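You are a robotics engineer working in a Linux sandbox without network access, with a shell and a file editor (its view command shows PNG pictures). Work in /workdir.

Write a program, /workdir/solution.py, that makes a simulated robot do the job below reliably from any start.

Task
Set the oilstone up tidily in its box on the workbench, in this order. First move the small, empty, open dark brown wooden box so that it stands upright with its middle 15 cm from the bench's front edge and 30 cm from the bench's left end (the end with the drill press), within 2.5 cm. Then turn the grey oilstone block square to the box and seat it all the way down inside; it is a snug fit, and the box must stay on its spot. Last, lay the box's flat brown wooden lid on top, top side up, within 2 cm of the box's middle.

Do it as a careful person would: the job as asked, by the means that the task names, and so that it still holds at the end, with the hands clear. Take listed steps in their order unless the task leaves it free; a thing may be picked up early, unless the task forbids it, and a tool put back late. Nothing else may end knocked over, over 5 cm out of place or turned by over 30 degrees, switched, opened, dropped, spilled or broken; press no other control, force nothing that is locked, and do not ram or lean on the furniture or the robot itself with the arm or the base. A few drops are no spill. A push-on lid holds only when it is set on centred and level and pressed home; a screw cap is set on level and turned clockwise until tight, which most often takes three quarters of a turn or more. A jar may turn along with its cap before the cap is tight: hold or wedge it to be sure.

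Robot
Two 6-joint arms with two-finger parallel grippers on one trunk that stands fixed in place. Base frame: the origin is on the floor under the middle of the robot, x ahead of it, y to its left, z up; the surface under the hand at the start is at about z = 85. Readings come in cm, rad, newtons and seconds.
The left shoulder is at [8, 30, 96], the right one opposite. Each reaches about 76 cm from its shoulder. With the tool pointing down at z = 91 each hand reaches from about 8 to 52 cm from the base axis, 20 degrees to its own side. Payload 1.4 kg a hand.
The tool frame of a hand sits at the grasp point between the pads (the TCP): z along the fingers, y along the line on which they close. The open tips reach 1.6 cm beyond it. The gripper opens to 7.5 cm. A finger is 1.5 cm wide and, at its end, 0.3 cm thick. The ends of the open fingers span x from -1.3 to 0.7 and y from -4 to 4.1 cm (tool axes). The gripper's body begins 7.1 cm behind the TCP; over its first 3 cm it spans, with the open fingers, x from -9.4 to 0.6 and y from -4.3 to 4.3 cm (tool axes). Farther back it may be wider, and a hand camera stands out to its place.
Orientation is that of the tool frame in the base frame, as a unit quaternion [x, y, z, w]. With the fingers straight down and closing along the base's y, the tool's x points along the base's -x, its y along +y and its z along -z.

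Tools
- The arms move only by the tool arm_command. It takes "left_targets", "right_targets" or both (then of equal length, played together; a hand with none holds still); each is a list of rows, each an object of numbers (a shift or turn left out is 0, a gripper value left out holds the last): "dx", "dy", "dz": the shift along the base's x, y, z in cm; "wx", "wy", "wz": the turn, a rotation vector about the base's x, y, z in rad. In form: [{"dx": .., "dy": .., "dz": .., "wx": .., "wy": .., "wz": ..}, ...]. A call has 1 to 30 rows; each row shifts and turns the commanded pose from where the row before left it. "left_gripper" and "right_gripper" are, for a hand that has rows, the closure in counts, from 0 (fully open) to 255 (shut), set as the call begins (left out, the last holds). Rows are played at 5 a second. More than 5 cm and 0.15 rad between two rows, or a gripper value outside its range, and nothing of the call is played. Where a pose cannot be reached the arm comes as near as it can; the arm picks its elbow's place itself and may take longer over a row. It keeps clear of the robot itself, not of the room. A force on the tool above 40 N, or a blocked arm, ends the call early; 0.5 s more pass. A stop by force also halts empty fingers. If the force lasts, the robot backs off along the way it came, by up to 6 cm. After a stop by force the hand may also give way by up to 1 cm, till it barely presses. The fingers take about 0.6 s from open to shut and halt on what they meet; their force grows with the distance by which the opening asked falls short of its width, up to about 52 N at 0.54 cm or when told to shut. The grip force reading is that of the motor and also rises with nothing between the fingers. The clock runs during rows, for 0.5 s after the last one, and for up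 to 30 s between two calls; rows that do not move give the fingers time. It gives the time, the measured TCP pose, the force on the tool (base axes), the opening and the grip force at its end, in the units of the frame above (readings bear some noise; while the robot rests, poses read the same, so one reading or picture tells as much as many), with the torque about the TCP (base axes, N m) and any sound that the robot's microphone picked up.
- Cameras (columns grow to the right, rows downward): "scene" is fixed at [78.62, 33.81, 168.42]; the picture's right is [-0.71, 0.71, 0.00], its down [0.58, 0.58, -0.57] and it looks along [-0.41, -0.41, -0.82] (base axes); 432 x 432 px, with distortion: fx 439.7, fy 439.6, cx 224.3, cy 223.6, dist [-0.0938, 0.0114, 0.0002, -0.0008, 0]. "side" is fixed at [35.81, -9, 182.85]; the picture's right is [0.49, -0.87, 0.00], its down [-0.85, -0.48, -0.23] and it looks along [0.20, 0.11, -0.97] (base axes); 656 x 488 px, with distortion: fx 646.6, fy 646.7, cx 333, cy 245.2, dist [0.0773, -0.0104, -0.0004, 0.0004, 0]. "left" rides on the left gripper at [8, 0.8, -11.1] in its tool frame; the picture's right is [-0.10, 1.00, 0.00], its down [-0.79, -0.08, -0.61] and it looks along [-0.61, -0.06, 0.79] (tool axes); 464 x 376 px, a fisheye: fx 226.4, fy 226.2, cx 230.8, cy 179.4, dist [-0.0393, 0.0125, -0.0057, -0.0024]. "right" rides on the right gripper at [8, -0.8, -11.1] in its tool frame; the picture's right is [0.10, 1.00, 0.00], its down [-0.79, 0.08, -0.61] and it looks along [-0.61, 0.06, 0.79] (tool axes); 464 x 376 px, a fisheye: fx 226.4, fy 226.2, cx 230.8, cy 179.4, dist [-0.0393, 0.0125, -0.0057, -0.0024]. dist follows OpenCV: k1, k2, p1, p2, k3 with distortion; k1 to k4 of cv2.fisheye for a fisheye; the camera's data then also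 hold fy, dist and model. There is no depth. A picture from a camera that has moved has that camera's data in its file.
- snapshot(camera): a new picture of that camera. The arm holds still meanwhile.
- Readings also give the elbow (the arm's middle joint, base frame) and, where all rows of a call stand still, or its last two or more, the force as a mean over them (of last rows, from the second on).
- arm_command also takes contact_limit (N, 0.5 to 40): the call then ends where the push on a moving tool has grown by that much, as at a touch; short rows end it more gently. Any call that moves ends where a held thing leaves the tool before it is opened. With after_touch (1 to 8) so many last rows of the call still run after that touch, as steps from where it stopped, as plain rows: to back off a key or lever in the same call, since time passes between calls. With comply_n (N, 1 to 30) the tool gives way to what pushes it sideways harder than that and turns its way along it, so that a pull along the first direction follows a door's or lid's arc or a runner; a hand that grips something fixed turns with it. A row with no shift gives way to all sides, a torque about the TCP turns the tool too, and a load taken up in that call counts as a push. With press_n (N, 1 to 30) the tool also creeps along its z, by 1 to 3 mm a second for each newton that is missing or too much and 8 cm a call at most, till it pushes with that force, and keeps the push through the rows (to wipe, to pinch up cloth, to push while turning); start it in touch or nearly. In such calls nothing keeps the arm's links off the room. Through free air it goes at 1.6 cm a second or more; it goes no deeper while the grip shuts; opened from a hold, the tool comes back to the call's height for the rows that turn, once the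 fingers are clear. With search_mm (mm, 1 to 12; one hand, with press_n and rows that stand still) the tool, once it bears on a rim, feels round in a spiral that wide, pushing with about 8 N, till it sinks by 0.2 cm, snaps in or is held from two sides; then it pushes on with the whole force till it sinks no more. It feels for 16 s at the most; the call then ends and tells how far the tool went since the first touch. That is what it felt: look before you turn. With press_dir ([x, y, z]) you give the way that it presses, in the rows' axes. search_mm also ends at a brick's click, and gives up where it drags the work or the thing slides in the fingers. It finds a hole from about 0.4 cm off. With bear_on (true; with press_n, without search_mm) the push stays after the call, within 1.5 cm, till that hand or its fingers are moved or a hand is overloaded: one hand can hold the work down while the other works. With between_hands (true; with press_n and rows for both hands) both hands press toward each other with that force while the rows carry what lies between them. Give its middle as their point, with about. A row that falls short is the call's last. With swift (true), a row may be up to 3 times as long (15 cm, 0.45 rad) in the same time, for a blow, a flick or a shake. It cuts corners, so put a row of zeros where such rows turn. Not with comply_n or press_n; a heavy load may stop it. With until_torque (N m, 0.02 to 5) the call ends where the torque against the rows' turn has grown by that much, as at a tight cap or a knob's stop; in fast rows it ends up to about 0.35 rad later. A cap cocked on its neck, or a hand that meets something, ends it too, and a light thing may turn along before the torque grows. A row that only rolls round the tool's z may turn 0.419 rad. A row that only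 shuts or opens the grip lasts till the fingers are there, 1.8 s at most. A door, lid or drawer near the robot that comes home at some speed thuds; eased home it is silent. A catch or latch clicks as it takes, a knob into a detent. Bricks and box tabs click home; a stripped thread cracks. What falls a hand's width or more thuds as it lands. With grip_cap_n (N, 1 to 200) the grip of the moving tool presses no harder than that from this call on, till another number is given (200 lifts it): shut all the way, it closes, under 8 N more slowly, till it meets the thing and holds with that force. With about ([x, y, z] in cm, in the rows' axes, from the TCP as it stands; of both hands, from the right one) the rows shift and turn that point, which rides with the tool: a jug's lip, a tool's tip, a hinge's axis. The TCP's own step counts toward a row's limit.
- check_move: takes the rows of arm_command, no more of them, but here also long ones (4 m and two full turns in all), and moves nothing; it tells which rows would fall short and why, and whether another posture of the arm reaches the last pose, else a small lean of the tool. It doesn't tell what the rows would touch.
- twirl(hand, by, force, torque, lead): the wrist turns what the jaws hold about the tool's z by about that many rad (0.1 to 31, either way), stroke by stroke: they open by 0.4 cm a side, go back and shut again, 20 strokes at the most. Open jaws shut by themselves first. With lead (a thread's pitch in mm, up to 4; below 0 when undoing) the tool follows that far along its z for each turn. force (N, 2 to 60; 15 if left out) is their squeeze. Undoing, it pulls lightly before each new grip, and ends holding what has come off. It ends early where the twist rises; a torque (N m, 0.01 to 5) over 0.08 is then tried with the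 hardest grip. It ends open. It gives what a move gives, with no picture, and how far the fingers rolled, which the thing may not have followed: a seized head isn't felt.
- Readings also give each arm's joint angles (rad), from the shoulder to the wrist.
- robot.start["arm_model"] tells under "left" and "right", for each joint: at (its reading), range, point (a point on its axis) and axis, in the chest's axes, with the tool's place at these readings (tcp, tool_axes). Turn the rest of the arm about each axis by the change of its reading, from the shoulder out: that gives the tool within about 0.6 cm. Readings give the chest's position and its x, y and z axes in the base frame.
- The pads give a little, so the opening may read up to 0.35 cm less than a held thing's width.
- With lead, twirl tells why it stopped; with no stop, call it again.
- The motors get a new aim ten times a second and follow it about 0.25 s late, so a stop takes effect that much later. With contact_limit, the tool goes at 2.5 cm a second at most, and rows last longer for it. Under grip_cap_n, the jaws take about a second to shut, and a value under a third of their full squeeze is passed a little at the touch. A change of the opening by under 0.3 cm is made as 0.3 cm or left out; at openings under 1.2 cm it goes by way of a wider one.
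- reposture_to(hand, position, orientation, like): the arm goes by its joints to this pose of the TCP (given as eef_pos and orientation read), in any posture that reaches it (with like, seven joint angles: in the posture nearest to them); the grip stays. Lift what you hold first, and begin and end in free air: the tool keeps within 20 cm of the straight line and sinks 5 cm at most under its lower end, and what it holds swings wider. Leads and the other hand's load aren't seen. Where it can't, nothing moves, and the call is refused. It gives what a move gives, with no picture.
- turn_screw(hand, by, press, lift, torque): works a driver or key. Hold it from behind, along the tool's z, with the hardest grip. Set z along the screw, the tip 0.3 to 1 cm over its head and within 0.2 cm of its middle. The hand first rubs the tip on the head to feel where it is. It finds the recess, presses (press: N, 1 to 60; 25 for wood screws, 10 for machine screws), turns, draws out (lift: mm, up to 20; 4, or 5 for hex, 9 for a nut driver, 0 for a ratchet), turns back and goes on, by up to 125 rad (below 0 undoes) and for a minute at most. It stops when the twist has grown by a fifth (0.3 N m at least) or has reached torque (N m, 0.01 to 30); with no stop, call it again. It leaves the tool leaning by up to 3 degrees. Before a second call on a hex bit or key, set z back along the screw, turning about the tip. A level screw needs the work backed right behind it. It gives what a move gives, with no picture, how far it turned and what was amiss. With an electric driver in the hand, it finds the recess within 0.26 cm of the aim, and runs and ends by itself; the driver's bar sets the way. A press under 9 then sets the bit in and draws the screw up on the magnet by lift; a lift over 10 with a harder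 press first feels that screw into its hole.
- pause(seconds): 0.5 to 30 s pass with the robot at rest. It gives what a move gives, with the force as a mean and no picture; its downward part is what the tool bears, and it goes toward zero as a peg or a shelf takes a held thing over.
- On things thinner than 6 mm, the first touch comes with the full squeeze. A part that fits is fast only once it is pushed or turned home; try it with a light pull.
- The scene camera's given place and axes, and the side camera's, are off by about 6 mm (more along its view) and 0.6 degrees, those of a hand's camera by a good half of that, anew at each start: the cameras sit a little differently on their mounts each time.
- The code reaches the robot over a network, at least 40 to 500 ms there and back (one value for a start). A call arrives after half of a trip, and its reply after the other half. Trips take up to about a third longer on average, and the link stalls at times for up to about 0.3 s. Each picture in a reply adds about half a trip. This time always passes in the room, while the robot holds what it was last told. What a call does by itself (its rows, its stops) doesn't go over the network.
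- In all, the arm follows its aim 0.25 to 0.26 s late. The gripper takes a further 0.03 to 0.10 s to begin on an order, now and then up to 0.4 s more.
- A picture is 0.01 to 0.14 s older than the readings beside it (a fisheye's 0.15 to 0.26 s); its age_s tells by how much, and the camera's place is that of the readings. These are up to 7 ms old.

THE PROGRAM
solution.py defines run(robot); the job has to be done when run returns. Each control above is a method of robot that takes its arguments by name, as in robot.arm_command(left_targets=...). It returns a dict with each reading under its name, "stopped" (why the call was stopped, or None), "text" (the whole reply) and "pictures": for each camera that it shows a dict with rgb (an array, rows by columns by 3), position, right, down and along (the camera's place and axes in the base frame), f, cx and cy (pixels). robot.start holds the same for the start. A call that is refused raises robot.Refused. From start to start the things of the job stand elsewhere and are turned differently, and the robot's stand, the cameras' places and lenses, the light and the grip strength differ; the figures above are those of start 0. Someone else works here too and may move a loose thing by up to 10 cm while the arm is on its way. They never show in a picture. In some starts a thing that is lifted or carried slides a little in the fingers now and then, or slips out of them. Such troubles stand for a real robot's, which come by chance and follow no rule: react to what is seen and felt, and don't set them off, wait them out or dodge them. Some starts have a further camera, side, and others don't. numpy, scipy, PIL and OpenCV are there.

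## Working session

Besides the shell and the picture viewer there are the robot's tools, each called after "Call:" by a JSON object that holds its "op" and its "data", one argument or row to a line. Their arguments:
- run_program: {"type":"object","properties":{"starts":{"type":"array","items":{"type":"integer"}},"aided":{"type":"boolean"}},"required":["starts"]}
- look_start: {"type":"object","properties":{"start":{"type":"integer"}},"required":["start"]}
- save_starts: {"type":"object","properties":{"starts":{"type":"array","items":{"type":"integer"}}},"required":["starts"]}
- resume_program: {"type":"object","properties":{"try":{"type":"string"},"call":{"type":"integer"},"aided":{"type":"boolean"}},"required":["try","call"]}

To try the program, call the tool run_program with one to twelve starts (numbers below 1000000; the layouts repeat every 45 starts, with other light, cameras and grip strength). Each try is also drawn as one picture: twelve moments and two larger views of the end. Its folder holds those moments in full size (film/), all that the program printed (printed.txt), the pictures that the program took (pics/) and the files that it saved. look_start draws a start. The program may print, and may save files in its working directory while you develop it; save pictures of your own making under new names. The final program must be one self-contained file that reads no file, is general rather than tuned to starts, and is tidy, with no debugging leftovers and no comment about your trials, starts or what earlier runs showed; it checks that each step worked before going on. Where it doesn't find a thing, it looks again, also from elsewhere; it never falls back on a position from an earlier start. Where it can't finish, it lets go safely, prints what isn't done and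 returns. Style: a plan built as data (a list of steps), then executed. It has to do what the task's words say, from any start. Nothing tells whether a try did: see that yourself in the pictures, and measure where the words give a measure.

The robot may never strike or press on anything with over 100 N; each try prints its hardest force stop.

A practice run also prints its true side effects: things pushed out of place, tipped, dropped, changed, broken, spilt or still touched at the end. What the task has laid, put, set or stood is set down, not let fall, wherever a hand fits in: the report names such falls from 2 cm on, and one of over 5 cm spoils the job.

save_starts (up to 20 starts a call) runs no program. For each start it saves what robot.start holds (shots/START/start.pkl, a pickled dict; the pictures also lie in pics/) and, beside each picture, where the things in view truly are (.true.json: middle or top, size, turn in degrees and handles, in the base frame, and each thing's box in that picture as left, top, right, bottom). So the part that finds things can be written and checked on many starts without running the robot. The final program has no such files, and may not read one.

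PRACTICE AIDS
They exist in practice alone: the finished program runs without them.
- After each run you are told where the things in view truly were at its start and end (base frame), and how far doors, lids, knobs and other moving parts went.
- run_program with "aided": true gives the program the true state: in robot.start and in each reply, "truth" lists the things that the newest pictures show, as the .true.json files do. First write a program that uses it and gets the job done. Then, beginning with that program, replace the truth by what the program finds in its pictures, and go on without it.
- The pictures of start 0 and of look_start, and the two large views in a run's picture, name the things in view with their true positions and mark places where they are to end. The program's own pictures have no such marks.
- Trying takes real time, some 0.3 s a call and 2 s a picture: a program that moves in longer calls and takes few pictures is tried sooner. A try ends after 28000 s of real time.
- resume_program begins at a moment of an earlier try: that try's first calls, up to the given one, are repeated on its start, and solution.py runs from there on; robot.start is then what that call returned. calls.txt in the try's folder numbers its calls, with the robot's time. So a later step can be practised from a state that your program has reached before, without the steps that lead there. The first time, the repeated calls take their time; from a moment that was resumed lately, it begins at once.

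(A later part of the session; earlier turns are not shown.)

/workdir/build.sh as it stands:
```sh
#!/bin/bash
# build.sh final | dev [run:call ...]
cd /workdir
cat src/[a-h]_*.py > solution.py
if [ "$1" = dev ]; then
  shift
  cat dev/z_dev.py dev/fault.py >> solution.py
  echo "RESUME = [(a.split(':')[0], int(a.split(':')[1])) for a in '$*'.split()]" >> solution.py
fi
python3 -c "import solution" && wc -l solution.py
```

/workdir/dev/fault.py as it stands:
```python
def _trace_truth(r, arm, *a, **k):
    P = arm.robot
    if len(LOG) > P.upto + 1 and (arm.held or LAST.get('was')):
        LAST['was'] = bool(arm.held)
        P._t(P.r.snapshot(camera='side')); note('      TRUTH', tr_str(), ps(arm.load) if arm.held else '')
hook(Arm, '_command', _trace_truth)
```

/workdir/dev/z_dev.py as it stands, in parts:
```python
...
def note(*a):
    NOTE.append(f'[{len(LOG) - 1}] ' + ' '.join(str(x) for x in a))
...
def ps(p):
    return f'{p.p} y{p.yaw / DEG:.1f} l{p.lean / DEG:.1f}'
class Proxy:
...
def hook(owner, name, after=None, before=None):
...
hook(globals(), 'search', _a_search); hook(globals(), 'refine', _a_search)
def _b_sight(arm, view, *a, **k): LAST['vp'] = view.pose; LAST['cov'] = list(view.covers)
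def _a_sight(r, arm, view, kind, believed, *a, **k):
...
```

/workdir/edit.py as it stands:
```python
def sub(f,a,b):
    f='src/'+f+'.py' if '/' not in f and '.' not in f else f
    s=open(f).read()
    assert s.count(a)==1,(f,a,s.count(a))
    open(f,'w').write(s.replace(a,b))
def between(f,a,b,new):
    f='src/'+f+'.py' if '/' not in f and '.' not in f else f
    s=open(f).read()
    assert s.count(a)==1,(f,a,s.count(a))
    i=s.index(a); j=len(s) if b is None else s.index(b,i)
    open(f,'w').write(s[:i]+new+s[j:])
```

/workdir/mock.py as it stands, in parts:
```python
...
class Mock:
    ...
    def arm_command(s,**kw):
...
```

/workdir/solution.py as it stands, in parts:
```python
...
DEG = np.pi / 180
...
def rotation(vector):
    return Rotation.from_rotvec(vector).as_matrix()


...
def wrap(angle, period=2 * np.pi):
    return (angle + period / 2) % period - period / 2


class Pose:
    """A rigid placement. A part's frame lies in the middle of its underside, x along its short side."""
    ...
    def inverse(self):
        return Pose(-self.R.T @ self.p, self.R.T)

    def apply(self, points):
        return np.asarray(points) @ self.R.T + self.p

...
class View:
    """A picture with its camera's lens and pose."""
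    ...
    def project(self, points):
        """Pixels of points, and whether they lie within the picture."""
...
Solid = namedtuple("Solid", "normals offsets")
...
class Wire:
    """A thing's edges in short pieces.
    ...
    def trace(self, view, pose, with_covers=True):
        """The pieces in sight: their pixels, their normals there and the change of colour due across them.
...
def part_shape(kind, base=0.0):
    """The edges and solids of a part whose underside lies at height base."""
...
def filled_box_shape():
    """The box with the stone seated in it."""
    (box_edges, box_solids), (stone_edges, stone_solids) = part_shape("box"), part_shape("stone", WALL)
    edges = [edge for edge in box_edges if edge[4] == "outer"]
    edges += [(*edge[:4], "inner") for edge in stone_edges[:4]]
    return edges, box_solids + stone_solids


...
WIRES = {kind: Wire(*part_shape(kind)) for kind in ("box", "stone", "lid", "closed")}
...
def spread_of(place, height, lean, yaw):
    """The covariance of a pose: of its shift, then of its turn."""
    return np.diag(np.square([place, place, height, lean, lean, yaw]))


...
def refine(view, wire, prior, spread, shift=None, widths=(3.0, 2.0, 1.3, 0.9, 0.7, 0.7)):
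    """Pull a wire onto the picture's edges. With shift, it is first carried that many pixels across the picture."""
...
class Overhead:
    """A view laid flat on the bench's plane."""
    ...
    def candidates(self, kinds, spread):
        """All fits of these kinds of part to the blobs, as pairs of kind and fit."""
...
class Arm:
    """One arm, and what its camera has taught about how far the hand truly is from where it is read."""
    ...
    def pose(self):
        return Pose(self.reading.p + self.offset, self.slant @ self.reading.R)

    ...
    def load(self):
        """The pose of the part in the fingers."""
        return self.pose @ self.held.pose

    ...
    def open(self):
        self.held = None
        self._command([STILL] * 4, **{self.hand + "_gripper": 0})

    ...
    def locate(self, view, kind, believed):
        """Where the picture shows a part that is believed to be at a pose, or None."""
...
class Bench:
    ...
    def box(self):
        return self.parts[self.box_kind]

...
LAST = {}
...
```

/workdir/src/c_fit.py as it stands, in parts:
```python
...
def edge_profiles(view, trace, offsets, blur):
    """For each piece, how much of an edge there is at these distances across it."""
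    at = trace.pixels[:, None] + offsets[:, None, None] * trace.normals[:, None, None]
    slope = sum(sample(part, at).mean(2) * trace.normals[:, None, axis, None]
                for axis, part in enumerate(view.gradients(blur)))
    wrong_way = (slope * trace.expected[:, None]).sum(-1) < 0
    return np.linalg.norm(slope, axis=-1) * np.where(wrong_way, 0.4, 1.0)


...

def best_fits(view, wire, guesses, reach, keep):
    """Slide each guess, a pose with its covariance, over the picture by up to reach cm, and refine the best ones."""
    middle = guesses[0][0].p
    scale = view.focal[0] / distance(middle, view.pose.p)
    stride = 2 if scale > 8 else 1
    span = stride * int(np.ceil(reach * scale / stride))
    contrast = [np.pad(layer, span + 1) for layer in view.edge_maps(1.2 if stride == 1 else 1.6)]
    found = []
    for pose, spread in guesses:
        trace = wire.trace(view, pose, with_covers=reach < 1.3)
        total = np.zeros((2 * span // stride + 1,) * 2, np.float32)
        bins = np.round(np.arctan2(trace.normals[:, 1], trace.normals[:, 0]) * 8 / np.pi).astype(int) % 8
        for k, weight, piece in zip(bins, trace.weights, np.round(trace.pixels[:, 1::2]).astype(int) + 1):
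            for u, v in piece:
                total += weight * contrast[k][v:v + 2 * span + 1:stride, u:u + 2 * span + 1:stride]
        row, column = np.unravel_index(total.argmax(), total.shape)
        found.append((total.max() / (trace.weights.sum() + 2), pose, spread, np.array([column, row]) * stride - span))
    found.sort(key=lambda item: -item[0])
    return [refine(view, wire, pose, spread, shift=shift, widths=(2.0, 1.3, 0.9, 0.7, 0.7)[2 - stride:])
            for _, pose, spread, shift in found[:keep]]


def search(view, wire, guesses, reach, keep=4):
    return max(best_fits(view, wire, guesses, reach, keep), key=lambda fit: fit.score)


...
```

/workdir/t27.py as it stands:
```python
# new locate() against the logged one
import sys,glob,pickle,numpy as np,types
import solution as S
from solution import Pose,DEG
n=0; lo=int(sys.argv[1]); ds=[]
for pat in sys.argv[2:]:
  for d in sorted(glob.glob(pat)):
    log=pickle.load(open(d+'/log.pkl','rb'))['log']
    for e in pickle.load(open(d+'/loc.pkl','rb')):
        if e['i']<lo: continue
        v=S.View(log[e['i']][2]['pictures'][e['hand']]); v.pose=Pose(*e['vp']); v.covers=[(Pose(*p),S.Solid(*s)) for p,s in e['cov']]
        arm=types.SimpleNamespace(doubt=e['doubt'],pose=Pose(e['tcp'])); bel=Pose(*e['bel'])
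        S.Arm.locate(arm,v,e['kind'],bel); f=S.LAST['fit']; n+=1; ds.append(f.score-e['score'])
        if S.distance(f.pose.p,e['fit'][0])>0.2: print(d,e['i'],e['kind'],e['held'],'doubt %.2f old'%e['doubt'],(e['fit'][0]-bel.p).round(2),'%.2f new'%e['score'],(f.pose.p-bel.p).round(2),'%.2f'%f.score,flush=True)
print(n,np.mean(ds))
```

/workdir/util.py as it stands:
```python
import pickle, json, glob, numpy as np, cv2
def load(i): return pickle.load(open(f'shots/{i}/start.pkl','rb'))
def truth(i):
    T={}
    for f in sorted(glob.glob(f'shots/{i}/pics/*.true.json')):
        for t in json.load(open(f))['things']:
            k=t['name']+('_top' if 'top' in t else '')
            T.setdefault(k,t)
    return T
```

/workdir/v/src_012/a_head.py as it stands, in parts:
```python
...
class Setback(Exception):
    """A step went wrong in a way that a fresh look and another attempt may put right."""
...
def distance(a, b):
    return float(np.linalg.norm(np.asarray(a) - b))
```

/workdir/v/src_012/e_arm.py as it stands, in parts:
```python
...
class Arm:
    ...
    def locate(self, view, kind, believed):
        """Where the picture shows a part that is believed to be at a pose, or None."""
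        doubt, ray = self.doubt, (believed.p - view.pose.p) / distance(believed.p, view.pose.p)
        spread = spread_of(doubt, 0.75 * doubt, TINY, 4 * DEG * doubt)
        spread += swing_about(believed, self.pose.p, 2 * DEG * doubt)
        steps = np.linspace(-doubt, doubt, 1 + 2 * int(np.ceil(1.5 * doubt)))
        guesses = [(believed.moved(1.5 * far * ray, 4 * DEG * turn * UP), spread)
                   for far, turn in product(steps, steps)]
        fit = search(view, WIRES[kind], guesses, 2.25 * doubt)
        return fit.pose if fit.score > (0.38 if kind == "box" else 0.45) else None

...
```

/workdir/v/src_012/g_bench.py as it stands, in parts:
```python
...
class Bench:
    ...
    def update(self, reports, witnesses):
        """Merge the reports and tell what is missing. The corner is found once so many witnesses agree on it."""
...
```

```bash
cd /workdir && cat > t28.py <<'E'
# variants of the filled-box wire under the hovering lid, against the truth
import sys,glob,pickle,numpy as np,types
import solution as S
from solution import Pose,DEG
be,bs=S.part_shape('box'); fe,fs=S.filled_box_shape()
V={'old':S.Wire(fe,fs),'inner':S.Wire(fe+[e for e in be if e[4]=='inner'],fs),'outline':S.Wire(be[4:12],fs),'box':S.Wire([e for e in be if e[4]!='hollow'],fs)}
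res={k:[] for k in V}
for pat in sys.argv[1:]:
  for d in sorted(glob.glob(pat)):
    log=pickle.load(open(d+'/log.pkl','rb'))['log']; T={}; truth={}
    for i,(n,k,r) in enumerate(log):
        for t in r.get('truth') or []:
            if 'centre' in t: T[t['name']]=t
        truth[i]=dict(T)
    for e in pickle.load(open(d+'/loc.pkl','rb')):
        if e['kind']!='filled' or e['held']!='lid': continue
        v=S.View(log[e['i']][2]['pictures'][e['hand']]); v.pose=Pose(*e['vp']); v.covers=[(Pose(*p),S.Solid(*s)) for p,s in e['cov']]
        arm=types.SimpleNamespace(doubt=e['doubt'],pose=Pose(e['tcp'])); bel=Pose(*e['bel']); lid=v.covers[3][0]
        t=truth[e['i']]; b,l=t['oilstone box'],t['oilstone box lid']; line=f"{d[5:]} {e['i']}"; bad=False
        for name,w in V.items():
            S.WIRES['filled']=w; S.Arm.locate(arm,v,'filled',bel); f=S.LAST['fit']; box=f.pose; rel=box.inverse()@lid
            mid=rel.apply((0,0,.55)); dy=S.wrap(box.yaw-b['yaw']*DEG,np.pi/2); R=S.rotation((box.yaw-dy)*S.UP)
            err=R@mid-(np.array(l['centre'])-(*b['centre'][:2],85.03)); fw=(box.p-v.pose.p)*(1,1,0); fw/=np.linalg.norm(fw)
            er=np.array([err@fw,err@np.cross(S.UP,fw),err[2]]); res[name].append([*er,f.score,np.linalg.norm(rel.xy)<3]); line+=f' | {name} {er.round(2)} {f.score:.2f}'; bad|=np.abs(er).max()>.4
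        if bad and np.linalg.norm(rel.xy)<3: print(line)
for k,r in res.items():
    r=np.array(r)
    for near in (0,1): q=r[r[:,4]==near]; print(k,'near' if near else 'beside',len(q),q[:,:4].mean(0),q[:,:4].std(0),'min score %.2f'%q[:,3].min())
E
OMP_NUM_THREADS=1 python3 t28.py 'runs/011*' 'runs/012*' 'runs/019*' 'runs/02[0-2]*'
```

```text
020_start3 145 | old [ 0.69 -0.23 -0.4 ] 0.65 | inner [ 0.68 -0.21 -0.4 ] 0.65 | outline [-0.    0.    0.17] 0.73 | box [ 0.68 -0.21 -0.4 ] 0.65
020_start3 147 | old [ 0.93 -0.32 -0.67] 0.70 | inner [ 0.03 -0.02  0.12] 0.67 | outline [ 0.03 -0.02  0.1 ] 0.74 | box [ 0.03 -0.02  0.12] 0.67
020_start3 149 | old [ 0.86 -0.31 -0.68] 0.67 | inner [-0.04 -0.01  0.1 ] 0.65 | outline [ 0.87 -0.31 -0.68] 0.67 | box [-0.04 -0.01  0.1 ] 0.71
020_start3 151 | old [ 0.85 -0.28 -0.54] 0.66 | inner [ 0.13 -0.02  0.12] 0.69 | outline [ 0.14 -0.02  0.08] 0.74 | box [ 0.13 -0.02  0.12] 0.69
021_start1 159 | old [ 0.72 -0.22 -0.44] 0.66 | inner [ 0.71 -0.21 -0.44] 0.66 | outline [ 0.73 -0.21 -0.46] 0.71 | box [ 0.71 -0.21 -0.44] 0.66
old beside 18 [ 0.2  -0.11  0.02  0.74] [0.12 0.15 0.08 0.03] min score 0.69
old near 34 [ 0.13 -0.06  0.01  0.69] [0.3  0.11 0.25 0.04] min score 0.61
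inner beside 18 [ 0.16 -0.09  0.05  0.75] [0.08 0.14 0.07 0.04] min score 0.68
inner near 34 [ 0.09 -0.03  0.07  0.68] [0.17 0.07 0.14 0.04] min score 0.60
outline beside 18 [ 0.07 -0.1   0.05  0.79] [0.14 0.13 0.09 0.06] min score 0.66
outline near 34 [ 0.12 -0.03  0.04  0.76] [0.19 0.08 0.17 0.03] min score 0.67
box beside 18 [ 0.05 -0.11  0.12  0.76] [0.29 0.13 0.17 0.04] min score 0.67
box near 34 [ 0.09 -0.03  0.07  0.71] [0.17 0.07 0.14 0.06] min score 0.60
```

```bash
cd /workdir && cat > t29.py <<'E'
import sys,pickle,numpy as np,types,cv2
import solution as S
from solution import Pose,DEG
ims=[]
for d,i in (('runs/020_start3',145),('runs/020_start3',149),('runs/021_start1',159)):
    log=pickle.load(open(d+'/log.pkl','rb'))['log']; e=[e for e in pickle.load(open(d+'/loc.pkl','rb')) if e['i']==i][0]
    v=S.View(log[i][2]['pictures'][e['hand']]); v.pose=Pose(*e['vp']); v.covers=[(Pose(*p),S.Solid(*s)) for p,s in e['cov']]
    bel=Pose(*e['bel']); old=S.best_fits
    def bf(view,wire,guesses,reach,keep):
        r=old(view,wire,guesses,reach,99)
        for f in r: print(d,i,(f.pose.p-bel.p).round(2),'%.2f'%f.score,len(wire.trace(view,f.pose).index))
        f=S.refine(view,wire,bel,guesses[0][1]); print('plain',(f.pose.p-bel.p).round(2),'%.2f'%f.score)
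        return r
    S.best_fits=bf; S.Arm.locate(types.SimpleNamespace(doubt=e['doubt'],pose=Pose(e['tcp'])),v,'filled',bel); S.best_fits=old
    u,w=v.project(bel.p)[0].astype(int); c=np.clip(v.rgb[max(w-65,0):max(w-65,0)+70,u-80:u+80]*1.8,0,255).astype(np.uint8); ims.append(cv2.resize(c,None,fx=6,fy=6,interpolation=cv2.INTER_NEAREST))
cv2.imwrite('v/a.png',np.vstack(ims)[...,::-1])
E
OMP_NUM_THREADS=1 python3 t29.py
```

```text
runs/020_start3 145 [-0.06 -0.21  0.08] 0.63 14
runs/020_start3 145 [-0.05 -0.19  0.08] 0.63 14
runs/020_start3 145 [-0.06 -0.23  0.08] 0.63 14
runs/020_start3 145 [-0.47  0.32  0.64] 0.65 14
runs/020_start3 145 [-0.48  0.28  0.63] 0.65 14
runs/020_start3 145 [-0.48  0.3   0.64] 0.65 14
runs/020_start3 145 [-0.06 -0.24  0.06] 0.63 14
runs/020_start3 145 [-0.05 -0.22  0.06] 0.63 14
runs/020_start3 145 [-0.04 -0.2   0.07] 0.63 14
plain [-0.06 -0.21  0.08] 0.63
runs/020_start3 149 [ 0.68 -0.61 -0.8 ] 0.65 20
runs/020_start3 149 [ 0.04  0.06 -0.04] 0.67 14
runs/020_start3 149 [ 0.02  0.06 -0.02] 0.67 14
runs/020_start3 149 [ 0.03  0.09 -0.01] 0.67 14
runs/020_start3 149 [ 0.02  0.08 -0.02] 0.67 14
runs/020_start3 149 [0.02 0.1  0.  ] 0.67 14
runs/020_start3 149 [ 0.03  0.05 -0.04] 0.67 14
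runs/020_start3 149 [0.01 0.08 0.01] 0.67 14
runs/020_start3 149 [0.   0.07 0.01] 0.66 14
plain [ 0.03  0.08 -0.02] 0.67
runs/021_start1 159 [-0.48 -0.16  0.35] 0.66 14
runs/021_start1 159 [-0.49 -0.14  0.38] 0.66 14
runs/021_start1 159 [-0.48 -0.18  0.35] 0.66 14
runs/021_start1 159 [-0.48 -0.15  0.36] 0.66 14
runs/021_start1 159 [ 0.09 -0.66 -0.23] 0.60 14
runs/021_start1 159 [-0.49 -0.15  0.37] 0.67 14
runs/021_start1 159 [ 0.09 -0.68 -0.23] 0.60 14
runs/021_start1 159 [-0.5  -0.17  0.37] 0.67 14
runs/021_start1 159 [ 0.1  -0.65 -0.24] 0.61 14
plain [-0.48 -0.16  0.35] 0.67
```

View /workdir/v/a.png

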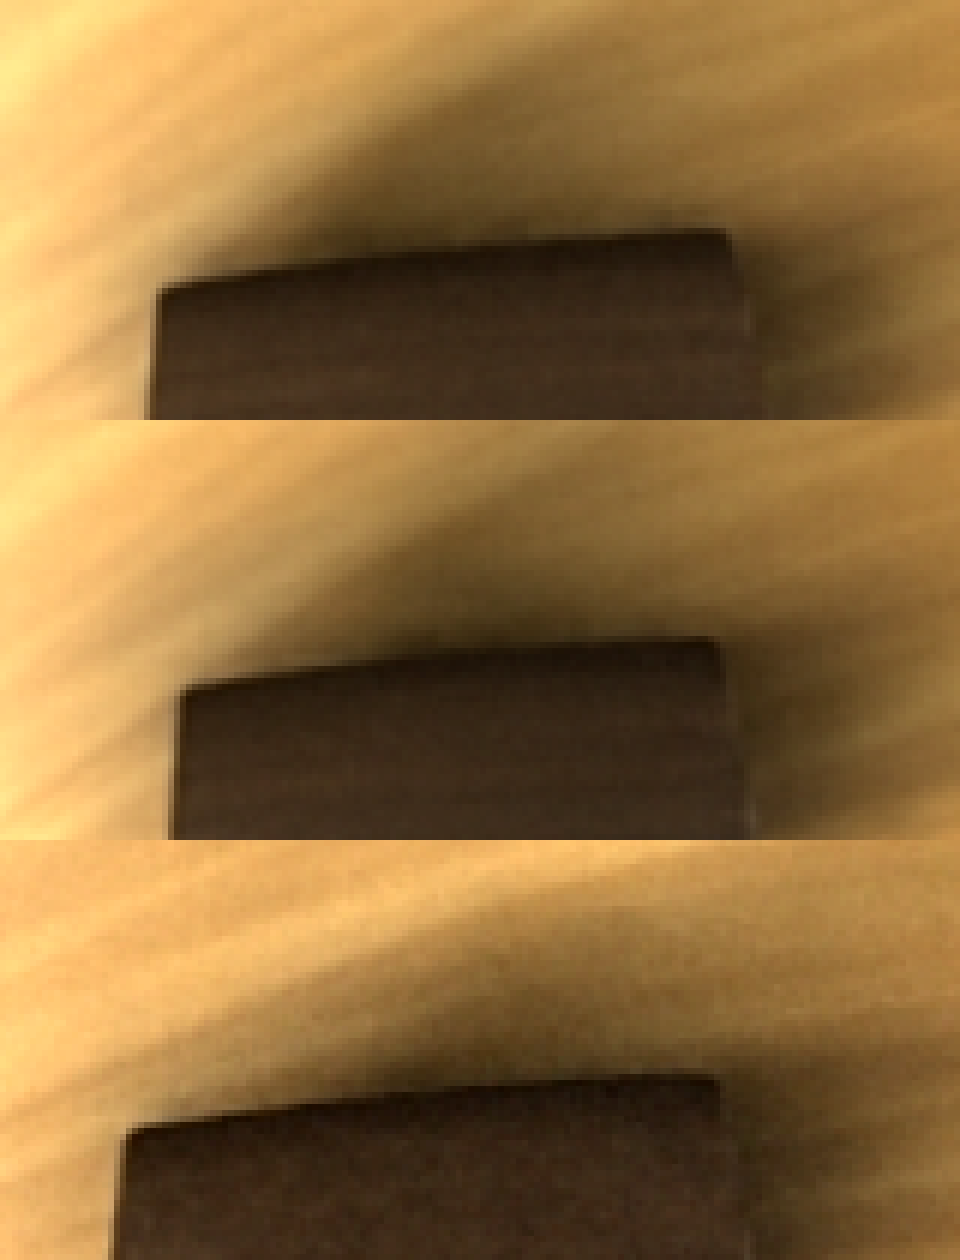

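```bash
cd /workdir && python3 - <<'E'
from edit import *
sub('e_arm','''        fit = search(view, WIRES[kind], guesses, 2.25 * doubt)
''','''        fit = max(best_fits(view, WIRES[kind], guesses, 2.25 * doubt),
                  key=lambda fit: fit.score - 0.015 * (distance(fit.pose.p, believed.p) / doubt) ** 2)
''')
sub('c_fit','def best_fits(view, wire, guesses, reach, keep):','def best_fits(view, wire, guesses, reach, keep=4):')
s=open('dev/z_dev.py').read()
s=s.replace("def _b_sight(","""def _a_bf(r, *a, **k): LAST['fits'] = r
hook(globals(), 'best_fits', _a_bf)
def _a_locate(r, arm, view, kind, believed):
    LAST['fit'] = max(LAST['fits'], key=lambda f: (r is not None and f.pose is r, f.score))
hook(Arm, 'locate', _a_locate)
def _b_sight(""")
open('dev/z_dev.py','w').write(s)
E
./build.sh dev; export OMP_NUM_THREADS=1; python3 t27.py 0 'runs/012*' 'runs/011*' > v/o1.txt & python3 t28.py 'runs/011*' 'runs/012*' 'runs/019*' 'runs/02[0-2]*'; wait; cat v/o1.txt
```

```text
1479 solution.py
020_start3 147 | old [ 0.93 -0.32 -0.67] 0.70 | inner [ 0.03 -0.02  0.12] 0.67 | outline [ 0.93 -0.32 -0.67] 0.70 | box [ 0.03 -0.02  0.12] 0.67
020_start3 149 | old [ 0.86 -0.31 -0.68] 0.67 | inner [ 0.89 -0.32 -0.7 ] 0.58 | outline [ 0.87 -0.31 -0.68] 0.67 | box [ 0.89 -0.32 -0.7 ] 0.58
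020_start3 151 | old [ 0.85 -0.28 -0.54] 0.66 | inner [ 1.12 -0.36 -0.75] 0.59 | outline [ 0.91 -0.29 -0.58] 0.65 | box [ 1.12 -0.36 -0.75] 0.59
020_start3 153 | old [ 0.81 -0.26 -0.59] 0.65 | inner [ 0.8  -0.25 -0.59] 0.65 | outline [ 0.8  -0.25 -0.58] 0.64 | box [ 0.8  -0.25 -0.59] 0.65
021_start1 159 | old [ 0.72 -0.22 -0.44] 0.66 | inner [ 0.72 -0.22 -0.44] 0.66 | outline [ 0.72 -0.21 -0.44] 0.71 | box [ 0.72 -0.22 -0.44] 0.66
old beside 18 [ 0.2  -0.11  0.02  0.74] [0.12 0.15 0.08 0.03] min score 0.69
old near 34 [ 0.13 -0.06  0.01  0.69] [0.31 0.11 0.26 0.04] min score 0.61
inner beside 18 [ 0.16 -0.09  0.05  0.75] [0.08 0.14 0.07 0.04] min score 0.68
inner near 34 [ 0.15 -0.05  0.02  0.68] [0.29 0.1  0.25 0.04] min score 0.58
outline beside 18 [ 0.07 -0.1   0.05  0.79] [0.14 0.13 0.09 0.06] min score 0.66
outline near 34 [ 0.2  -0.06 -0.02  0.75] [0.28 0.1  0.25 0.04] min score 0.64
box beside 18 [ 0.05 -0.11  0.12  0.76] [0.29 0.13 0.17 0.04] min score 0.67
box near 34 [ 0.15 -0.05  0.02  0.7 ] [0.28 0.1  0.24 0.06] min score 0.58
runs/012_start2 13 box None doubt 0.54 old [ 0.42 -0.26 -0.11] 0.57 new [-0.01 -0.2   0.1 ] 0.57
runs/012_start5 106 closed None doubt 1.18 old [-0.34 -0.7   0.84] 0.59 new [ 0.22 -0.29  0.58] 0.58
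runs/011_start24 73 box stone doubt 1.07 old [-0.01 -0.29  0.12] 0.56 new [ 0.28 -0.2   0.05] 0.58
runs/011_start4 85 box stone doubt 0.45 old [-0.33  0.53  0.31] 0.59 new [0.06 0.27 0.11] 0.58
runs/011_start4 179 filled lid doubt 0.72 old [-0.21 -0.26  0.17] 0.62 new [-0.02 -0.16  0.13] 0.73
runs/011_start9 94 filled lid doubt 0.73 old [-0.04  0.03 -0.2 ] 0.66 new [ 0.18  0.05 -0.05] 0.68
276 0.008796201808533013
```

```bash
cd /workdir && python3 - <<'E'
from edit import *
sub('c_fit','''    """For each piece, how much of an edge there is at these distances across it."""''','''    """For each piece, how much of an edge there is at these distances across it.

    From close by, a slope that lasts all the way across is a shadow's soft border and counts for little.
    """''')
sub('c_fit','''    return np.linalg.norm(slope, axis=-1) * np.where(wrong_way, 0.4, 1.0)''','''    strength = np.linalg.norm(slope, axis=-1)
    strength -= 0.8 * view.fisheye * strength.min(1, keepdims=True)
    return strength * np.where(wrong_way, 0.4, 1.0)''')
E
./build.sh dev; export OMP_NUM_THREADS=1; python3 t27.py 0 'runs/012*' 'runs/011*' > v/o1.txt & python3 t28.py 'runs/011*' 'runs/012*' 'runs/019*' 'runs/02[0-2]*'; python3 t29.py | awk 'NR%2'; wait; cat v/o1.txt
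```

```text
1484 solution.py
020_start3 147 | old [ 0.93 -0.32 -0.67] 0.65 | inner [ 0.03 -0.02  0.12] 0.66 | outline [ 0.03 -0.02  0.1 ] 0.73 | box [ 0.03 -0.02  0.12] 0.66
020_start3 149 | old [ 0.84 -0.3  -0.66] 0.62 | inner [ 0.89 -0.32 -0.7 ] 0.54 | outline [ 0.89 -0.31 -0.7 ] 0.62 | box [ 0.89 -0.32 -0.7 ] 0.54
020_start3 151 | old [ 1.02 -0.34 -0.67] 0.63 | inner [ 1.11 -0.36 -0.74] 0.55 | outline [ 1.07 -0.36 -0.72] 0.62 | box [ 1.11 -0.36 -0.74] 0.55
020_start3 153 | old [ 0.83 -0.26 -0.61] 0.62 | inner [ 0.83 -0.26 -0.61] 0.62 | outline [ 0.83 -0.26 -0.61] 0.61 | box [ 0.83 -0.26 -0.61] 0.62
021_start1 159 | old [ 0.47 -0.15 -0.25] 0.61 | inner [ 0.49 -0.15 -0.27] 0.61 | outline [-0.02 -0.02  0.14] 0.68 | box [ 0.49 -0.15 -0.27] 0.61
old beside 18 [ 0.2  -0.1   0.02  0.72] [0.12 0.15 0.08 0.04] min score 0.65
old near 34 [ 0.12 -0.05  0.02  0.67] [0.31 0.11 0.26 0.04] min score 0.58
inner beside 18 [ 0.15 -0.09  0.05  0.73] [0.08 0.14 0.07 0.04] min score 0.64
inner near 34 [ 0.14 -0.05  0.03  0.66] [0.28 0.1  0.24 0.05] min score 0.54
outline beside 18 [ 0.06 -0.1   0.05  0.78] [0.14 0.13 0.09 0.07] min score 0.62
outline near 34 [ 0.15 -0.04  0.01  0.74] [0.26 0.1  0.23 0.05] min score 0.61
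box beside 18 [ 0.03 -0.11  0.13  0.74] [0.31 0.13 0.18 0.05] min score 0.64
box near 34 [ 0.14 -0.05  0.02  0.68] [0.27 0.1  0.24 0.07] min score 0.54
runs/012_start0 76 lid None doubt 0.56 old [ 0.73  2.09 -0.75] 0.33 new [-0.08  1.83 -0.35] 0.31
runs/012_start2 13 box None doubt 0.54 old [ 0.42 -0.26 -0.11] 0.57 new [-0.02 -0.19  0.11] 0.55
runs/011_start24 73 box stone doubt 1.07 old [-0.01 -0.29  0.12] 0.56 new [ 0.28 -0.2   0.05] 0.56
runs/011_start4 85 box stone doubt 0.45 old [-0.33  0.53  0.31] 0.59 new [0.06 0.27 0.11] 0.58
runs/011_start4 179 filled lid doubt 0.72 old [-0.21 -0.26  0.17] 0.62 new [-0.02 -0.16  0.13] 0.72
runs/011_start9 94 filled lid doubt 0.73 old [-0.04  0.03 -0.2 ] 0.66 new [ 0.17  0.04 -0.06] 0.66
276 -0.009684789291595247Traceback (most recent call last):
  File "/workdir/t29.py", line 14, in <module>
    S.best_fits=bf; S.Arm.locate(types.SimpleNamespace(doubt=e['doubt'],pose=Pose(e['tcp'])),v,'filled',bel); S.best_fits=old
                    ~~~~~~~~~~~~^^^^^^^^^^^^^^^^^^^^^^^^^^^^^^^^^^^^^^^^^^^^^^^^^^^^^^^^^^^^^^^^^^^^^^^^^^^^
  File "/workdir/solution.py", line 1406, in g
    r = f(*a, **k)
  File "/workdir/solution.py", line 780, in locate
    fit = max(best_fits(view, WIRES[kind], guesses, 2.25 * doubt),
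              ~~~~~~~~~^^^^^^^^^^^^^^^^^^^^^^^^^^^^^^^^^^^^^^^^^^
TypeError: bf() missing 1 required positional argument: 'keep'
```

```bash
cd /workdir && cat > t30.py <<'E'
import sys,glob,pickle,numpy as np
import solution as S
from solution import Pose,DEG
be,bs=S.part_shape('box'); fe,fs=S.filled_box_shape()
V={'old':S.Wire(fe,fs),'inner':S.Wire(fe+[e for e in be if e[4]=='inner'],fs)}
res={}
for pat in sys.argv[1:]:
  for d in sorted(glob.glob(pat)):
    log=pickle.load(open(d+'/log.pkl','rb'))['log']; T={}
    for i,(n,k,r) in enumerate(log):
        for t in r.get('truth') or []:
            if 'centre' in t: T[t['name']]=t
        if n=='snapshot' and k['camera'] in('scene','side') and T['oilstone']['centre'][2]>86.6 and T['oilstone box lid']['centre'][2]<87:
            b=T['oilstone box']; o=S.Overhead(S.View(r['pictures'][k['camera']]))
            for name,w in V.items():
                S.WIRES['filled']=w; c=o.candidates(['filled'],S.spread_of(2,.15,.5*DEG,10*DEG))
                good=[f for _,f in c if S.distance(f.pose.xy,b['centre'][:2])<3]; bad=[f.score for _,f in c if S.distance(f.pose.xy,b['centre'][:2])>=3]
                f=max(good,key=lambda f:f.score,default=None)
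                res.setdefault((k['camera'],name),[]).append([f.score if f else 0,abs(S.wrap(f.pose.yaw-b['yaw']*DEG,np.pi/2))/DEG if f else 0,max(bad,default=0)])
for k,r in res.items(): r=np.array(r); print(k,len(r),'mean',r.mean(0),'min',r.min(0),'max',r.max(0))
E
OMP_NUM_THREADS=1 python3 t30.py 'runs/012*' 'runs/011*'
```

```text
('scene', 'old') 17 mean [0.78 0.4  0.03] min [0.72 0.02 0.  ] max [0.84 1.05 0.54]
('scene', 'inner') 17 mean [0.73 0.41 0.03] min [0.65 0.01 0.  ] max [0.79 1.18 0.52]
('side', 'old') 17 mean [0.79 0.26 0.  ] min [0.67 0.01 0.  ] max [0.85 0.56 0.  ]
('side', 'inner') 17 mean [0.74 0.22 0.  ] min [0.61 0.   0.  ] max [0.81 0.61 0.  ]
```

```bash
cd /workdir && cat > dev/fault.py <<'E'
FAULT = dict(drops={'stone': 1, 'lid': 1}, p=0.3, near=6.0, noside=0.5)
_pinit = Proxy.__init__
def _pi(s, robot, old=None, upto=0):
    _pinit(s, robot, old, upto)
    LAST['rng'] = np.random.default_rng(int(abs(sum(s.start['left_eef_pos']) * 1000 + sum(s.start['pictures']['scene']['position']) * 100)) + FAULT.get('seed', 0))
    if LAST['rng'].random() < FAULT['noside']:
        s.start['pictures'].pop('side', None); print('(no side camera)')
Proxy.__init__ = _pi
hook(Job, '__init__', lambda r, job, robot: LAST.update(job=job))
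def _drop(arm, *a, **k):
    job = LAST['job']
    if arm.held and FAULT['drops'].get(arm.held.kind) and job.check and distance(arm.load.xy, job.bench.box.xy) < FAULT['near'] and LAST['rng'].random() < FAULT['p']:
        kind = arm.held.kind; FAULT['drops'][kind] -= 1
        rel = job.bench.box.inverse() @ arm.load
        print('(dropped', kind, rel.p.round(1), ')'); note('FAULT drop', kind, ps(rel))
        arm.robot.arm_command(**{arm.hand + '_targets': [{}] * 4, arm.hand + '_gripper': 0})
        arm.held, arm.opening = None, 0.0
        raise Setback(f"the {kind} has left the fingers")
hook(Arm, 'nudge', None, _drop)
E
./build.sh dev; OMP_NUM_THREADS=1 python3 mock.py 0 plain 2>&1 | tail
```

```text
1497 solution.py
    ~~~~~~~~~~~~~~~~~~~~~^^^^^^^^^^^^^^^^^^^^^^^^^^^^^^^^^^^^^^^^^^^^^^^^^^^^^^^^^^^^^^^
  File "/workdir/solution.py", line 1392, in call
    r = getattr(s.r, name)(**k)
  File "/workdir/mock.py", line 51, in arm_command
    m=np.array([r[c] for c in('dx','dy','dz','wx','wy','wz')])
                ~^^^
KeyError: 'dx'

calls 88
{'box': [-0.2, -0.0, 0.0], 'stone': [-0.2, -0.0, 0.5], 'lid': [-0.3, -0.1, 3.5]}
```

```bash
cd /workdir && sed -i "s/\[{}\] \* 4/[dict(dx=0, dy=0, dz=0, wx=0, wy=0, wz=0)] * 4/" dev/fault.py && ./build.sh dev; OMP_NUM_THREADS=1 python3 mock.py 0 plain 2>&1 | tail
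```

```text
1497 solution.py
== plain
(dropped lid [-0.   0.2  3.5] )
Setback: the lid has left the fingers
The oilstone is set up in its box.
calls 98
{'box': [-0.2, -0.0, 0.0], 'stone': [-0.2, -0.0, 0.5], 'lid': [-0.3, -0.1, 2.7]}
```

Call:
{"op": "run_program", "data": {
  "starts": [10,12,13,14,16,18],
  "aided": true
}}

```text
start 10: the program ran to its end; ended at 184 s after 106 calls; force stops 0; side effects: none; picture: runs/023_start10/film.png
truly, at the start (base frame, cm): oilstone box middle [57.0, 8.1, 86.3], turned -60.0 degrees; workbench left end top [53.0, 21.0, 85.0], turned -90.0 degrees; oilstone middle [61.0, 30.8, 86.3], turned 164.0 degrees; oilstone box top [57.0, 8.1, 85.5], turned -60.0 degrees; oilstone box lid middle [55.5, -11.1, 85.5], turned 117.0 degrees; needle file middle [66.7, -36.5, 85.1], turned -86.0 degrees; lid blank middle [68.0, -26.0, 85.5], turned -90.0 degrees; lid blank middle [69.5, -21.5, 85.5], turned -90.0 degrees; raw lid casting middle [68.0, -16.5, 85.7], turned -90.0 degrees; safety goggles middle [75.0, 30.0, 88.7], turned -75.0 degrees; silicone lid mould middle [73.0, -35.0, 86.6], turned -90.0 degrees; raw lid casting middle [69.5, -12.5, 85.7], turned -90.0 degrees; stirring stick middle [75.0, -16.5, 85.1], turned -82.0 degrees; red marking pen middle [73.7, -47.4, 85.3], turned 136.0 degrees; mixing cup middle [71.0, -7.5, 87.4], turned -90.0 degrees; kitchen scale tare button middle [69.5, 2.5, 86.9], slid to -0.0 (shut 0.0, open 0.2)
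truly, at the end (base frame, cm): oilstone box middle [55.3, 12.3, 86.3], turned -18.0 degrees; workbench left end top [53.0, 21.0, 85.0], turned -90.0 degrees; oilstone middle [55.3, 12.3, 86.8], turned 162.0 degrees; oilstone box top [55.3, 12.3, 85.5], turned -18.0 degrees; oilstone box lid middle [54.8, 12.9, 88.6], turned 162.0 degrees
truly, parts that move: kitchen scale tare button slides from 0 (shut) to 2 (open) mm: -0 at the start, -0 to -0 on the way, -0 at the end; drill press switch turns from -24 (shut) to 24 (open) degrees: -24 at the start, -24 to -24 on the way, -24 at the end; drill chuck turns from 0 (shut) to 360 (open) degrees: 0 at the start, 0 to 0 on the way, 0 at the end; drill quill slides from 0 (shut) to 34 (open) mm: -0 at the start, -0 to -0 on the way, -0 at the end; drill feed lever turns from 0 (shut) to 80 (open) degrees: -0 at the start, -0 to -0 on the way, -0 at the end; disc sander switch turns from -24 (shut) to 24 (open) degrees: -24 at the start, -24 to -24 on the way, -24 at the end
Setback: the box is not where it was
(dropped stone [ 0.4 -0.4  1.8] )
Setback: the stone has left the fingers
(dropped lid [ 0.6 -0.3  4.4] )
Setback: the lid has left the fingers
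The oilstone is set up in its box.
calls 107

start 12: the program ran to its end; ended at 166 s after 99 calls; force stops 0; side effects: none; picture: runs/023_start12/film.png
truly, at the start (base frame, cm): oilstone box middle [55.8, -5.3, 86.3], turned -168.0 degrees; workbench left end top [53.0, 16.0, 85.0], turned -90.0 degrees; oilstone middle [53.2, 21.2, 86.3], turned 81.0 degrees; oilstone box top [55.8, -5.3, 85.5], turned -168.0 degrees; oilstone box lid middle [44.5, -28.7, 85.5], turned -32.0 degrees; lid blank middle [68.0, -31.0, 85.5], turned -90.0 degrees; raw lid casting middle [68.0, -21.5, 85.7], turned -90.0 degrees; needle file middle [66.7, -41.5, 85.1], turned -86.0 degrees; lid blank middle [69.5, -26.5, 85.5], turned -90.0 degrees; raw lid casting middle [69.5, -17.5, 85.7], turned -90.0 degrees; safety goggles middle [75.0, 25.0, 88.7], turned -75.0 degrees; silicone lid mould middle [73.0, -40.0, 86.6], turned -90.0 degrees; mixing cup middle [71.0, -12.5, 87.4], turned -90.0 degrees; stirring stick middle [75.0, -21.5, 85.1], turned -82.0 degrees; kitchen scale tare button middle [69.5, -2.5, 86.9], slid to -0.0 (shut 0.0, open 0.2); red marking pen middle [73.7, -52.4, 85.3], turned 136.0 degrees
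truly, at the end (base frame, cm): oilstone box middle [56.4, 8.0, 86.3], turned -130.0 degrees; workbench left end top [53.0, 16.0, 85.0], turned -90.0 degrees; oilstone middle [56.3, 8.0, 86.8], turned 50.0 degrees; oilstone box top [56.4, 8.0, 85.5], turned -130.0 degrees; oilstone box lid middle [56.6, 7.7, 88.5], turned 50.0 degrees
truly, parts that move: kitchen scale tare button slides from 0 (shut) to 2 (open) mm: -0 at the start, -0 to -0 on the way, -0 at the end; drill press switch turns from -24 (shut) to 24 (open) degrees: -24 at the start, -24 to -24 on the way, -24 at the end; drill chuck turns from 0 (shut) to 360 (open) degrees: 0 at the start, 0 to 0 on the way, 0 at the end; drill quill slides from 0 (shut) to 34 (open) mm: -0 at the start, -0 to -0 on the way, -0 at the end; drill feed lever turns from 0 (shut) to 80 (open) degrees: -0 at the start, -0 to -0 on the way, -0 at the end; disc sander switch turns from -24 (shut) to 24 (open) degrees: -24 at the start, -24 to -24 on the way, -24 at the end
(dropped stone [ 0.5 -0.7  2.1] )
Setback: the stone has left the fingers
(dropped lid [0.2 0.2 3.8] )
Setback: the lid has left the fingers
The oilstone is set up in its box.
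calls 100

start 13: the program ran to its end; ended at 478 s after 230 calls; force stops 0; side effects: none; picture: runs/023_start13/film.png
truly, at the start (base frame, cm): oilstone box middle [61.1, -5.8, 86.3], turned -21.0 degrees; workbench left end top [58.0, 16.0, 85.0], turned -90.0 degrees; oilstone middle [52.4, 30.0, 86.3], turned 125.0 degrees; oilstone box top [61.1, -5.8, 85.5], turned -21.0 degrees; oilstone box lid middle [62.4, -16.2, 85.5], turned 177.0 degrees; lid blank middle [73.0, -31.0, 85.5], turned -90.0 degrees; needle file middle [71.7, -41.5, 85.1], turned -86.0 degrees; raw lid casting middle [73.0, -21.5, 85.7], turned -90.0 degrees; lid blank middle [74.5, -26.5, 85.5], turned -90.0 degrees; raw lid casting middle [74.5, -17.5, 85.7], turned -90.0 degrees; safety goggles middle [80.0, 25.0, 88.7], turned -75.0 degrees; silicone lid mould middle [78.0, -40.0, 86.6], turned -90.0 degrees; mixing cup middle [76.0, -12.5, 87.4], turned -90.0 degrees; stirring stick middle [80.0, -21.5, 85.1], turned -82.0 degrees; kitchen scale tare button middle [74.5, -2.5, 86.9], slid to -0.0 (shut 0.0, open 0.2)
truly, at the end (base frame, cm): oilstone box middle [60.1, 8.4, 86.3], turned -21.0 degrees; workbench left end top [58.0, 16.0, 85.0], turned -90.0 degrees; oilstone middle [60.2, 8.2, 88.9], turned 164.0 degrees; oilstone box top [60.1, 8.4, 85.5], turned -21.0 degrees; oilstone box lid middle [62.4, -16.2, 85.5], turned 177.0 degrees
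truly, parts that move: kitchen scale tare button slides from 0 (shut) to 2 (open) mm: -0 at the start, -0 to -0 on the way, -0 at the end; drill press switch turns from -24 (shut) to 24 (open) degrees: -24 at the start, -24 to -24 on the way, -24 at the end; disc sander switch turns from -24 (shut) to 24 (open) degrees: -24 at the start, -24 to -24 on the way, -24 at the end; drill chuck turns from 0 (shut) to 360 (open) degrees: 0 at the start, 0 to 0 on the way, 0 at the end; drill quill slides from 0 (shut) to 34 (open) mm: -0 at the start, -0 to -0 on the way, -0 at the end; drill feed lever turns from 0 (shut) to 80 (open) degrees: -0 at the start, -0 to -0 on the way, -0 at the end
(dropped stone [ 0.5 -0.6  3.4] )
Setback: the stone has left the fingers
Setback: the left hand does not get where it should
Setback: the left hand does not get where it should
Setback: the left hand does not get where it should
Setback: the fingers have missed the stone
Setback: the fingers have missed the stone
Setback: the fingers have missed the stone
Setback: the left hand does not get where it should
Setback: the fingers have missed the stone
Setback: the left hand does not get where it should
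Setback: the left hand does not get where it should
Setback: the left hand does not get where it should
Setback: the left hand does not get where it should
Setback: the left hand does not get where it should
Setback: the left hand does not get where it should
Not done: seat the stone in the box; lay the lid on top
calls 231

start 14: the program ran to its end; ended at 294 s after 179 calls; force stops 0; side effects: none; picture: runs/023_start14/film.png
truly, at the start (base frame, cm): oilstone box middle [55.6, -11.6, 86.3], turned -80.0 degrees; workbench left end top [53.0, 11.0, 85.0], turned -90.0 degrees; oilstone middle [49.4, 20.4, 86.3], turned -31.0 degrees; oilstone box top [55.6, -11.6, 85.5], turned -80.0 degrees; oilstone box lid middle [43.3, -11.9, 85.5], turned -33.0 degrees; raw lid casting middle [68.0, -26.5, 85.7], turned -90.0 degrees; lid blank middle [68.0, -36.0, 85.5], turned -90.0 degrees; lid blank middle [69.5, -31.5, 85.5], turned -90.0 degrees; raw lid casting middle [69.5, -22.5, 85.7], turned -90.0 degrees; needle file middle [66.7, -46.5, 85.1], turned -86.0 degrees; mixing cup middle [71.0, -17.5, 87.4], turned -90.0 degrees; safety goggles middle [75.0, 20.0, 88.7], turned -75.0 degrees; stirring stick middle [75.0, -26.5, 85.1], turned -82.0 degrees; silicone lid mould middle [73.0, -45.0, 86.6], turned -90.0 degrees; kitchen scale tare button middle [69.5, -7.5, 86.9], slid to -0.0 (shut 0.0, open 0.2); part-a resin bottle middle [81.5, -35.0, 90.6], turned -80.0 degrees
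truly, at the end (base frame, cm): oilstone box middle [56.2, 3.2, 86.3], turned -31.0 degrees; workbench left end top [53.0, 11.0, 85.0], turned -90.0 degrees; oilstone middle [56.2, 3.1, 86.8], turned -31.0 degrees; oilstone box top [56.2, 3.2, 85.5], turned -31.0 degrees; oilstone box lid middle [55.0, 3.6, 88.6], turned -32.0 degrees
truly, parts that move: kitchen scale tare button slides from 0 (shut) to 2 (open) mm: -0 at the start, -0 to -0 on the way, -0 at the end; drill chuck turns from 0 (shut) to 360 (open) degrees: 0 at the start, 0 to 0 on the way, 0 at the end; drill quill slides from 0 (shut) to 34 (open) mm: -0 at the start, -0 to -0 on the way, -0 at the end; disc sander switch turns from -24 (shut) to 24 (open) degrees: -24 at the start, -24 to -24 on the way, -24 at the end; drill press switch turns from -24 (shut) to 24 (open) degrees: -24 at the start, -24 to -24 on the way, -24 at the end; drill feed lever turns from 0 (shut) to 80 (open) degrees: -0 at the start, -0 to -0 on the way, -0 at the end
(no side camera)
(dropped stone [1.5 1.4 6. ] )
Setback: the stone has left the fingers
(dropped lid [0.5 0.5 3.6] )
Setback: the lid has left the fingers
The oilstone is set up in its box.
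calls 180

start 16: the program ran to its end; ended at 289 s after 171 calls; force stops 0; side effects: none; picture: runs/023_start16/film.png
truly, at the start (base frame, cm): oilstone box middle [61.5, -11.8, 86.3], turned -178.0 degrees; workbench left end top [58.0, 11.0, 85.0], turned -90.0 degrees; oilstone middle [62.0, 26.1, 86.3], turned 96.0 degrees; oilstone box top [61.5, -11.8, 85.5], turned -178.0 degrees; oilstone box lid middle [56.3, -24.8, 85.5], turned 145.0 degrees; raw lid casting middle [73.0, -26.5, 85.7], turned -90.0 degrees; lid blank middle [73.0, -36.0, 85.5], turned -90.0 degrees; lid blank middle [74.5, -31.5, 85.5], turned -90.0 degrees; raw lid casting middle [74.5, -22.5, 85.7], turned -90.0 degrees; needle file middle [71.7, -46.5, 85.1], turned -86.0 degrees; mixing cup middle [76.0, -17.5, 87.4], turned -90.0 degrees; safety goggles middle [80.0, 20.0, 88.7], turned -75.0 degrees; stirring stick middle [80.0, -26.5, 85.1], turned -82.0 degrees; silicone lid mould middle [78.0, -45.0, 86.6], turned -90.0 degrees; kitchen scale tare button middle [74.5, -7.5, 86.9], slid to -0.0 (shut 0.0, open 0.2)
truly, at the end (base frame, cm): oilstone box middle [60.1, 4.1, 86.3], turned -160.0 degrees; workbench left end top [58.0, 11.0, 85.0], turned -90.0 degrees; oilstone middle [60.1, 4.1, 86.8], turned 20.0 degrees; oilstone box top [60.1, 4.1, 85.5], turned -160.0 degrees; oilstone box lid middle [60.1, 4.1, 88.2], turned -160.0 degrees
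truly, parts that move: kitchen scale tare button slides from 0 (shut) to 2 (open) mm: -0 at the start, -0 to -0 on the way, -0 at the end; drill press switch turns from -24 (shut) to 24 (open) degrees: -24 at the start, -24 to -24 on the way, -24 at the end; drill chuck turns from 0 (shut) to 360 (open) degrees: 0 at the start, 0 to 0 on the way, 0 at the end; drill quill slides from 0 (shut) to 34 (open) mm: -0 at the start, -0 to -0 on the way, -0 at the end; drill feed lever turns from 0 (shut) to 80 (open) degrees: -0 at the start, -0 to -0 on the way, -0 at the end; disc sander switch turns from -24 (shut) to 24 (open) degrees: -24 at the start, -24 to -24 on the way, -24 at the end
(dropped stone [ 0.6 -0.3  1.5] )
Setback: the stone has left the fingers
Setback: the filled is not where it was
(dropped lid [ 0.2 -0.   3. ] )
Setback: the lid has left the fingers
The oilstone is set up in its box.
calls 172

start 18: the program ran to its end; ended at 473 s after 263 calls; force stops 0; side effects: none; picture: runs/023_start18/film.png
truly, at the start (base frame, cm): oilstone box middle [62.5, -17.7, 86.3], turned 46.0 degrees; workbench left end top [53.0, 11.0, 85.0], turned -90.0 degrees; oilstone middle [57.8, 12.6, 86.3], turned 139.0 degrees; oilstone box top [62.5, -17.7, 85.5], turned 46.0 degrees; oilstone box lid middle [56.6, -38.9, 85.5], turned -150.0 degrees; raw lid casting middle [68.0, -26.5, 85.7], turned -90.0 degrees; lid blank middle [68.0, -36.0, 85.5], turned -90.0 degrees; lid blank middle [69.5, -31.5, 85.5], turned -90.0 degrees; raw lid casting middle [69.5, -22.5, 85.7], turned -90.0 degrees; needle file middle [66.7, -46.5, 85.1], turned -86.0 degrees; mixing cup middle [71.0, -17.5, 87.4], turned -90.0 degrees; safety goggles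 middle [75.0, 20.0, 88.7], turned -75.0 degrees; stirring stick middle [75.0, -26.5, 85.1], turned -82.0 degrees; silicone lid mould middle [73.0, -45.0, 86.6], turned -90.0 degrees; kitchen scale tare button middle [69.5, -7.5, 86.9], slid to -0.0 (shut 0.0, open 0.2); part-a resin bottle middle [81.5, -35.0, 90.6], turned -80.0 degrees
truly, at the end (base frame, cm): oilstone box middle [52.8, 6.3, 86.3], turned 42.0 degrees; workbench left end top [53.0, 11.0, 85.0], turned -90.0 degrees; oilstone middle [51.8, 6.3, 89.0], turned -140.0 degrees; oilstone box top [52.8, 6.3, 85.5], turned 42.0 degrees; oilstone box lid middle [56.2, -39.2, 85.5], turned -150.0 degrees
truly, parts that move: kitchen scale tare button slides from 0 (shut) to 2 (open) mm: -0 at the start, -0 to -0 on the way, -0 at the end; drill press switch turns from -24 (shut) to 24 (open) degrees: -24 at the start, -24 to -24 on the way, -24 at the end; drill feed lever turns from 0 (shut) to 80 (open) degrees: -0 at the start, -0 to -0 on the way, -0 at the end; drill quill slides from 0 (shut) to 34 (open) mm: -0 at the start, -0 to -0 on the way, -0 at the end; drill chuck turns from 0 (shut) to 360 (open) degrees: 0 at the start, 0 to 0 on the way, 0 at the end; disc sander switch turns from -24 (shut) to 24 (open) degrees: -24 at the start, -24 to -24 on the way, -24 at the end
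(dropped stone [ 0.7 -0.6  3.8] )
Setback: the stone has left the fingers
Setback: the filled is not where it was
Setback: the filled is not where it was
Setback: the filled is not where it was
Setback: the filled is not where it was
Setback: the filled is not where it was
Setback: the filled is not where it was
Setback: the filled is not where it was
Setback: the filled is not where it was
Setback: the filled is not where it was
Setback: the closed is not where it was
Not done: put the box on its spot
calls 264
```

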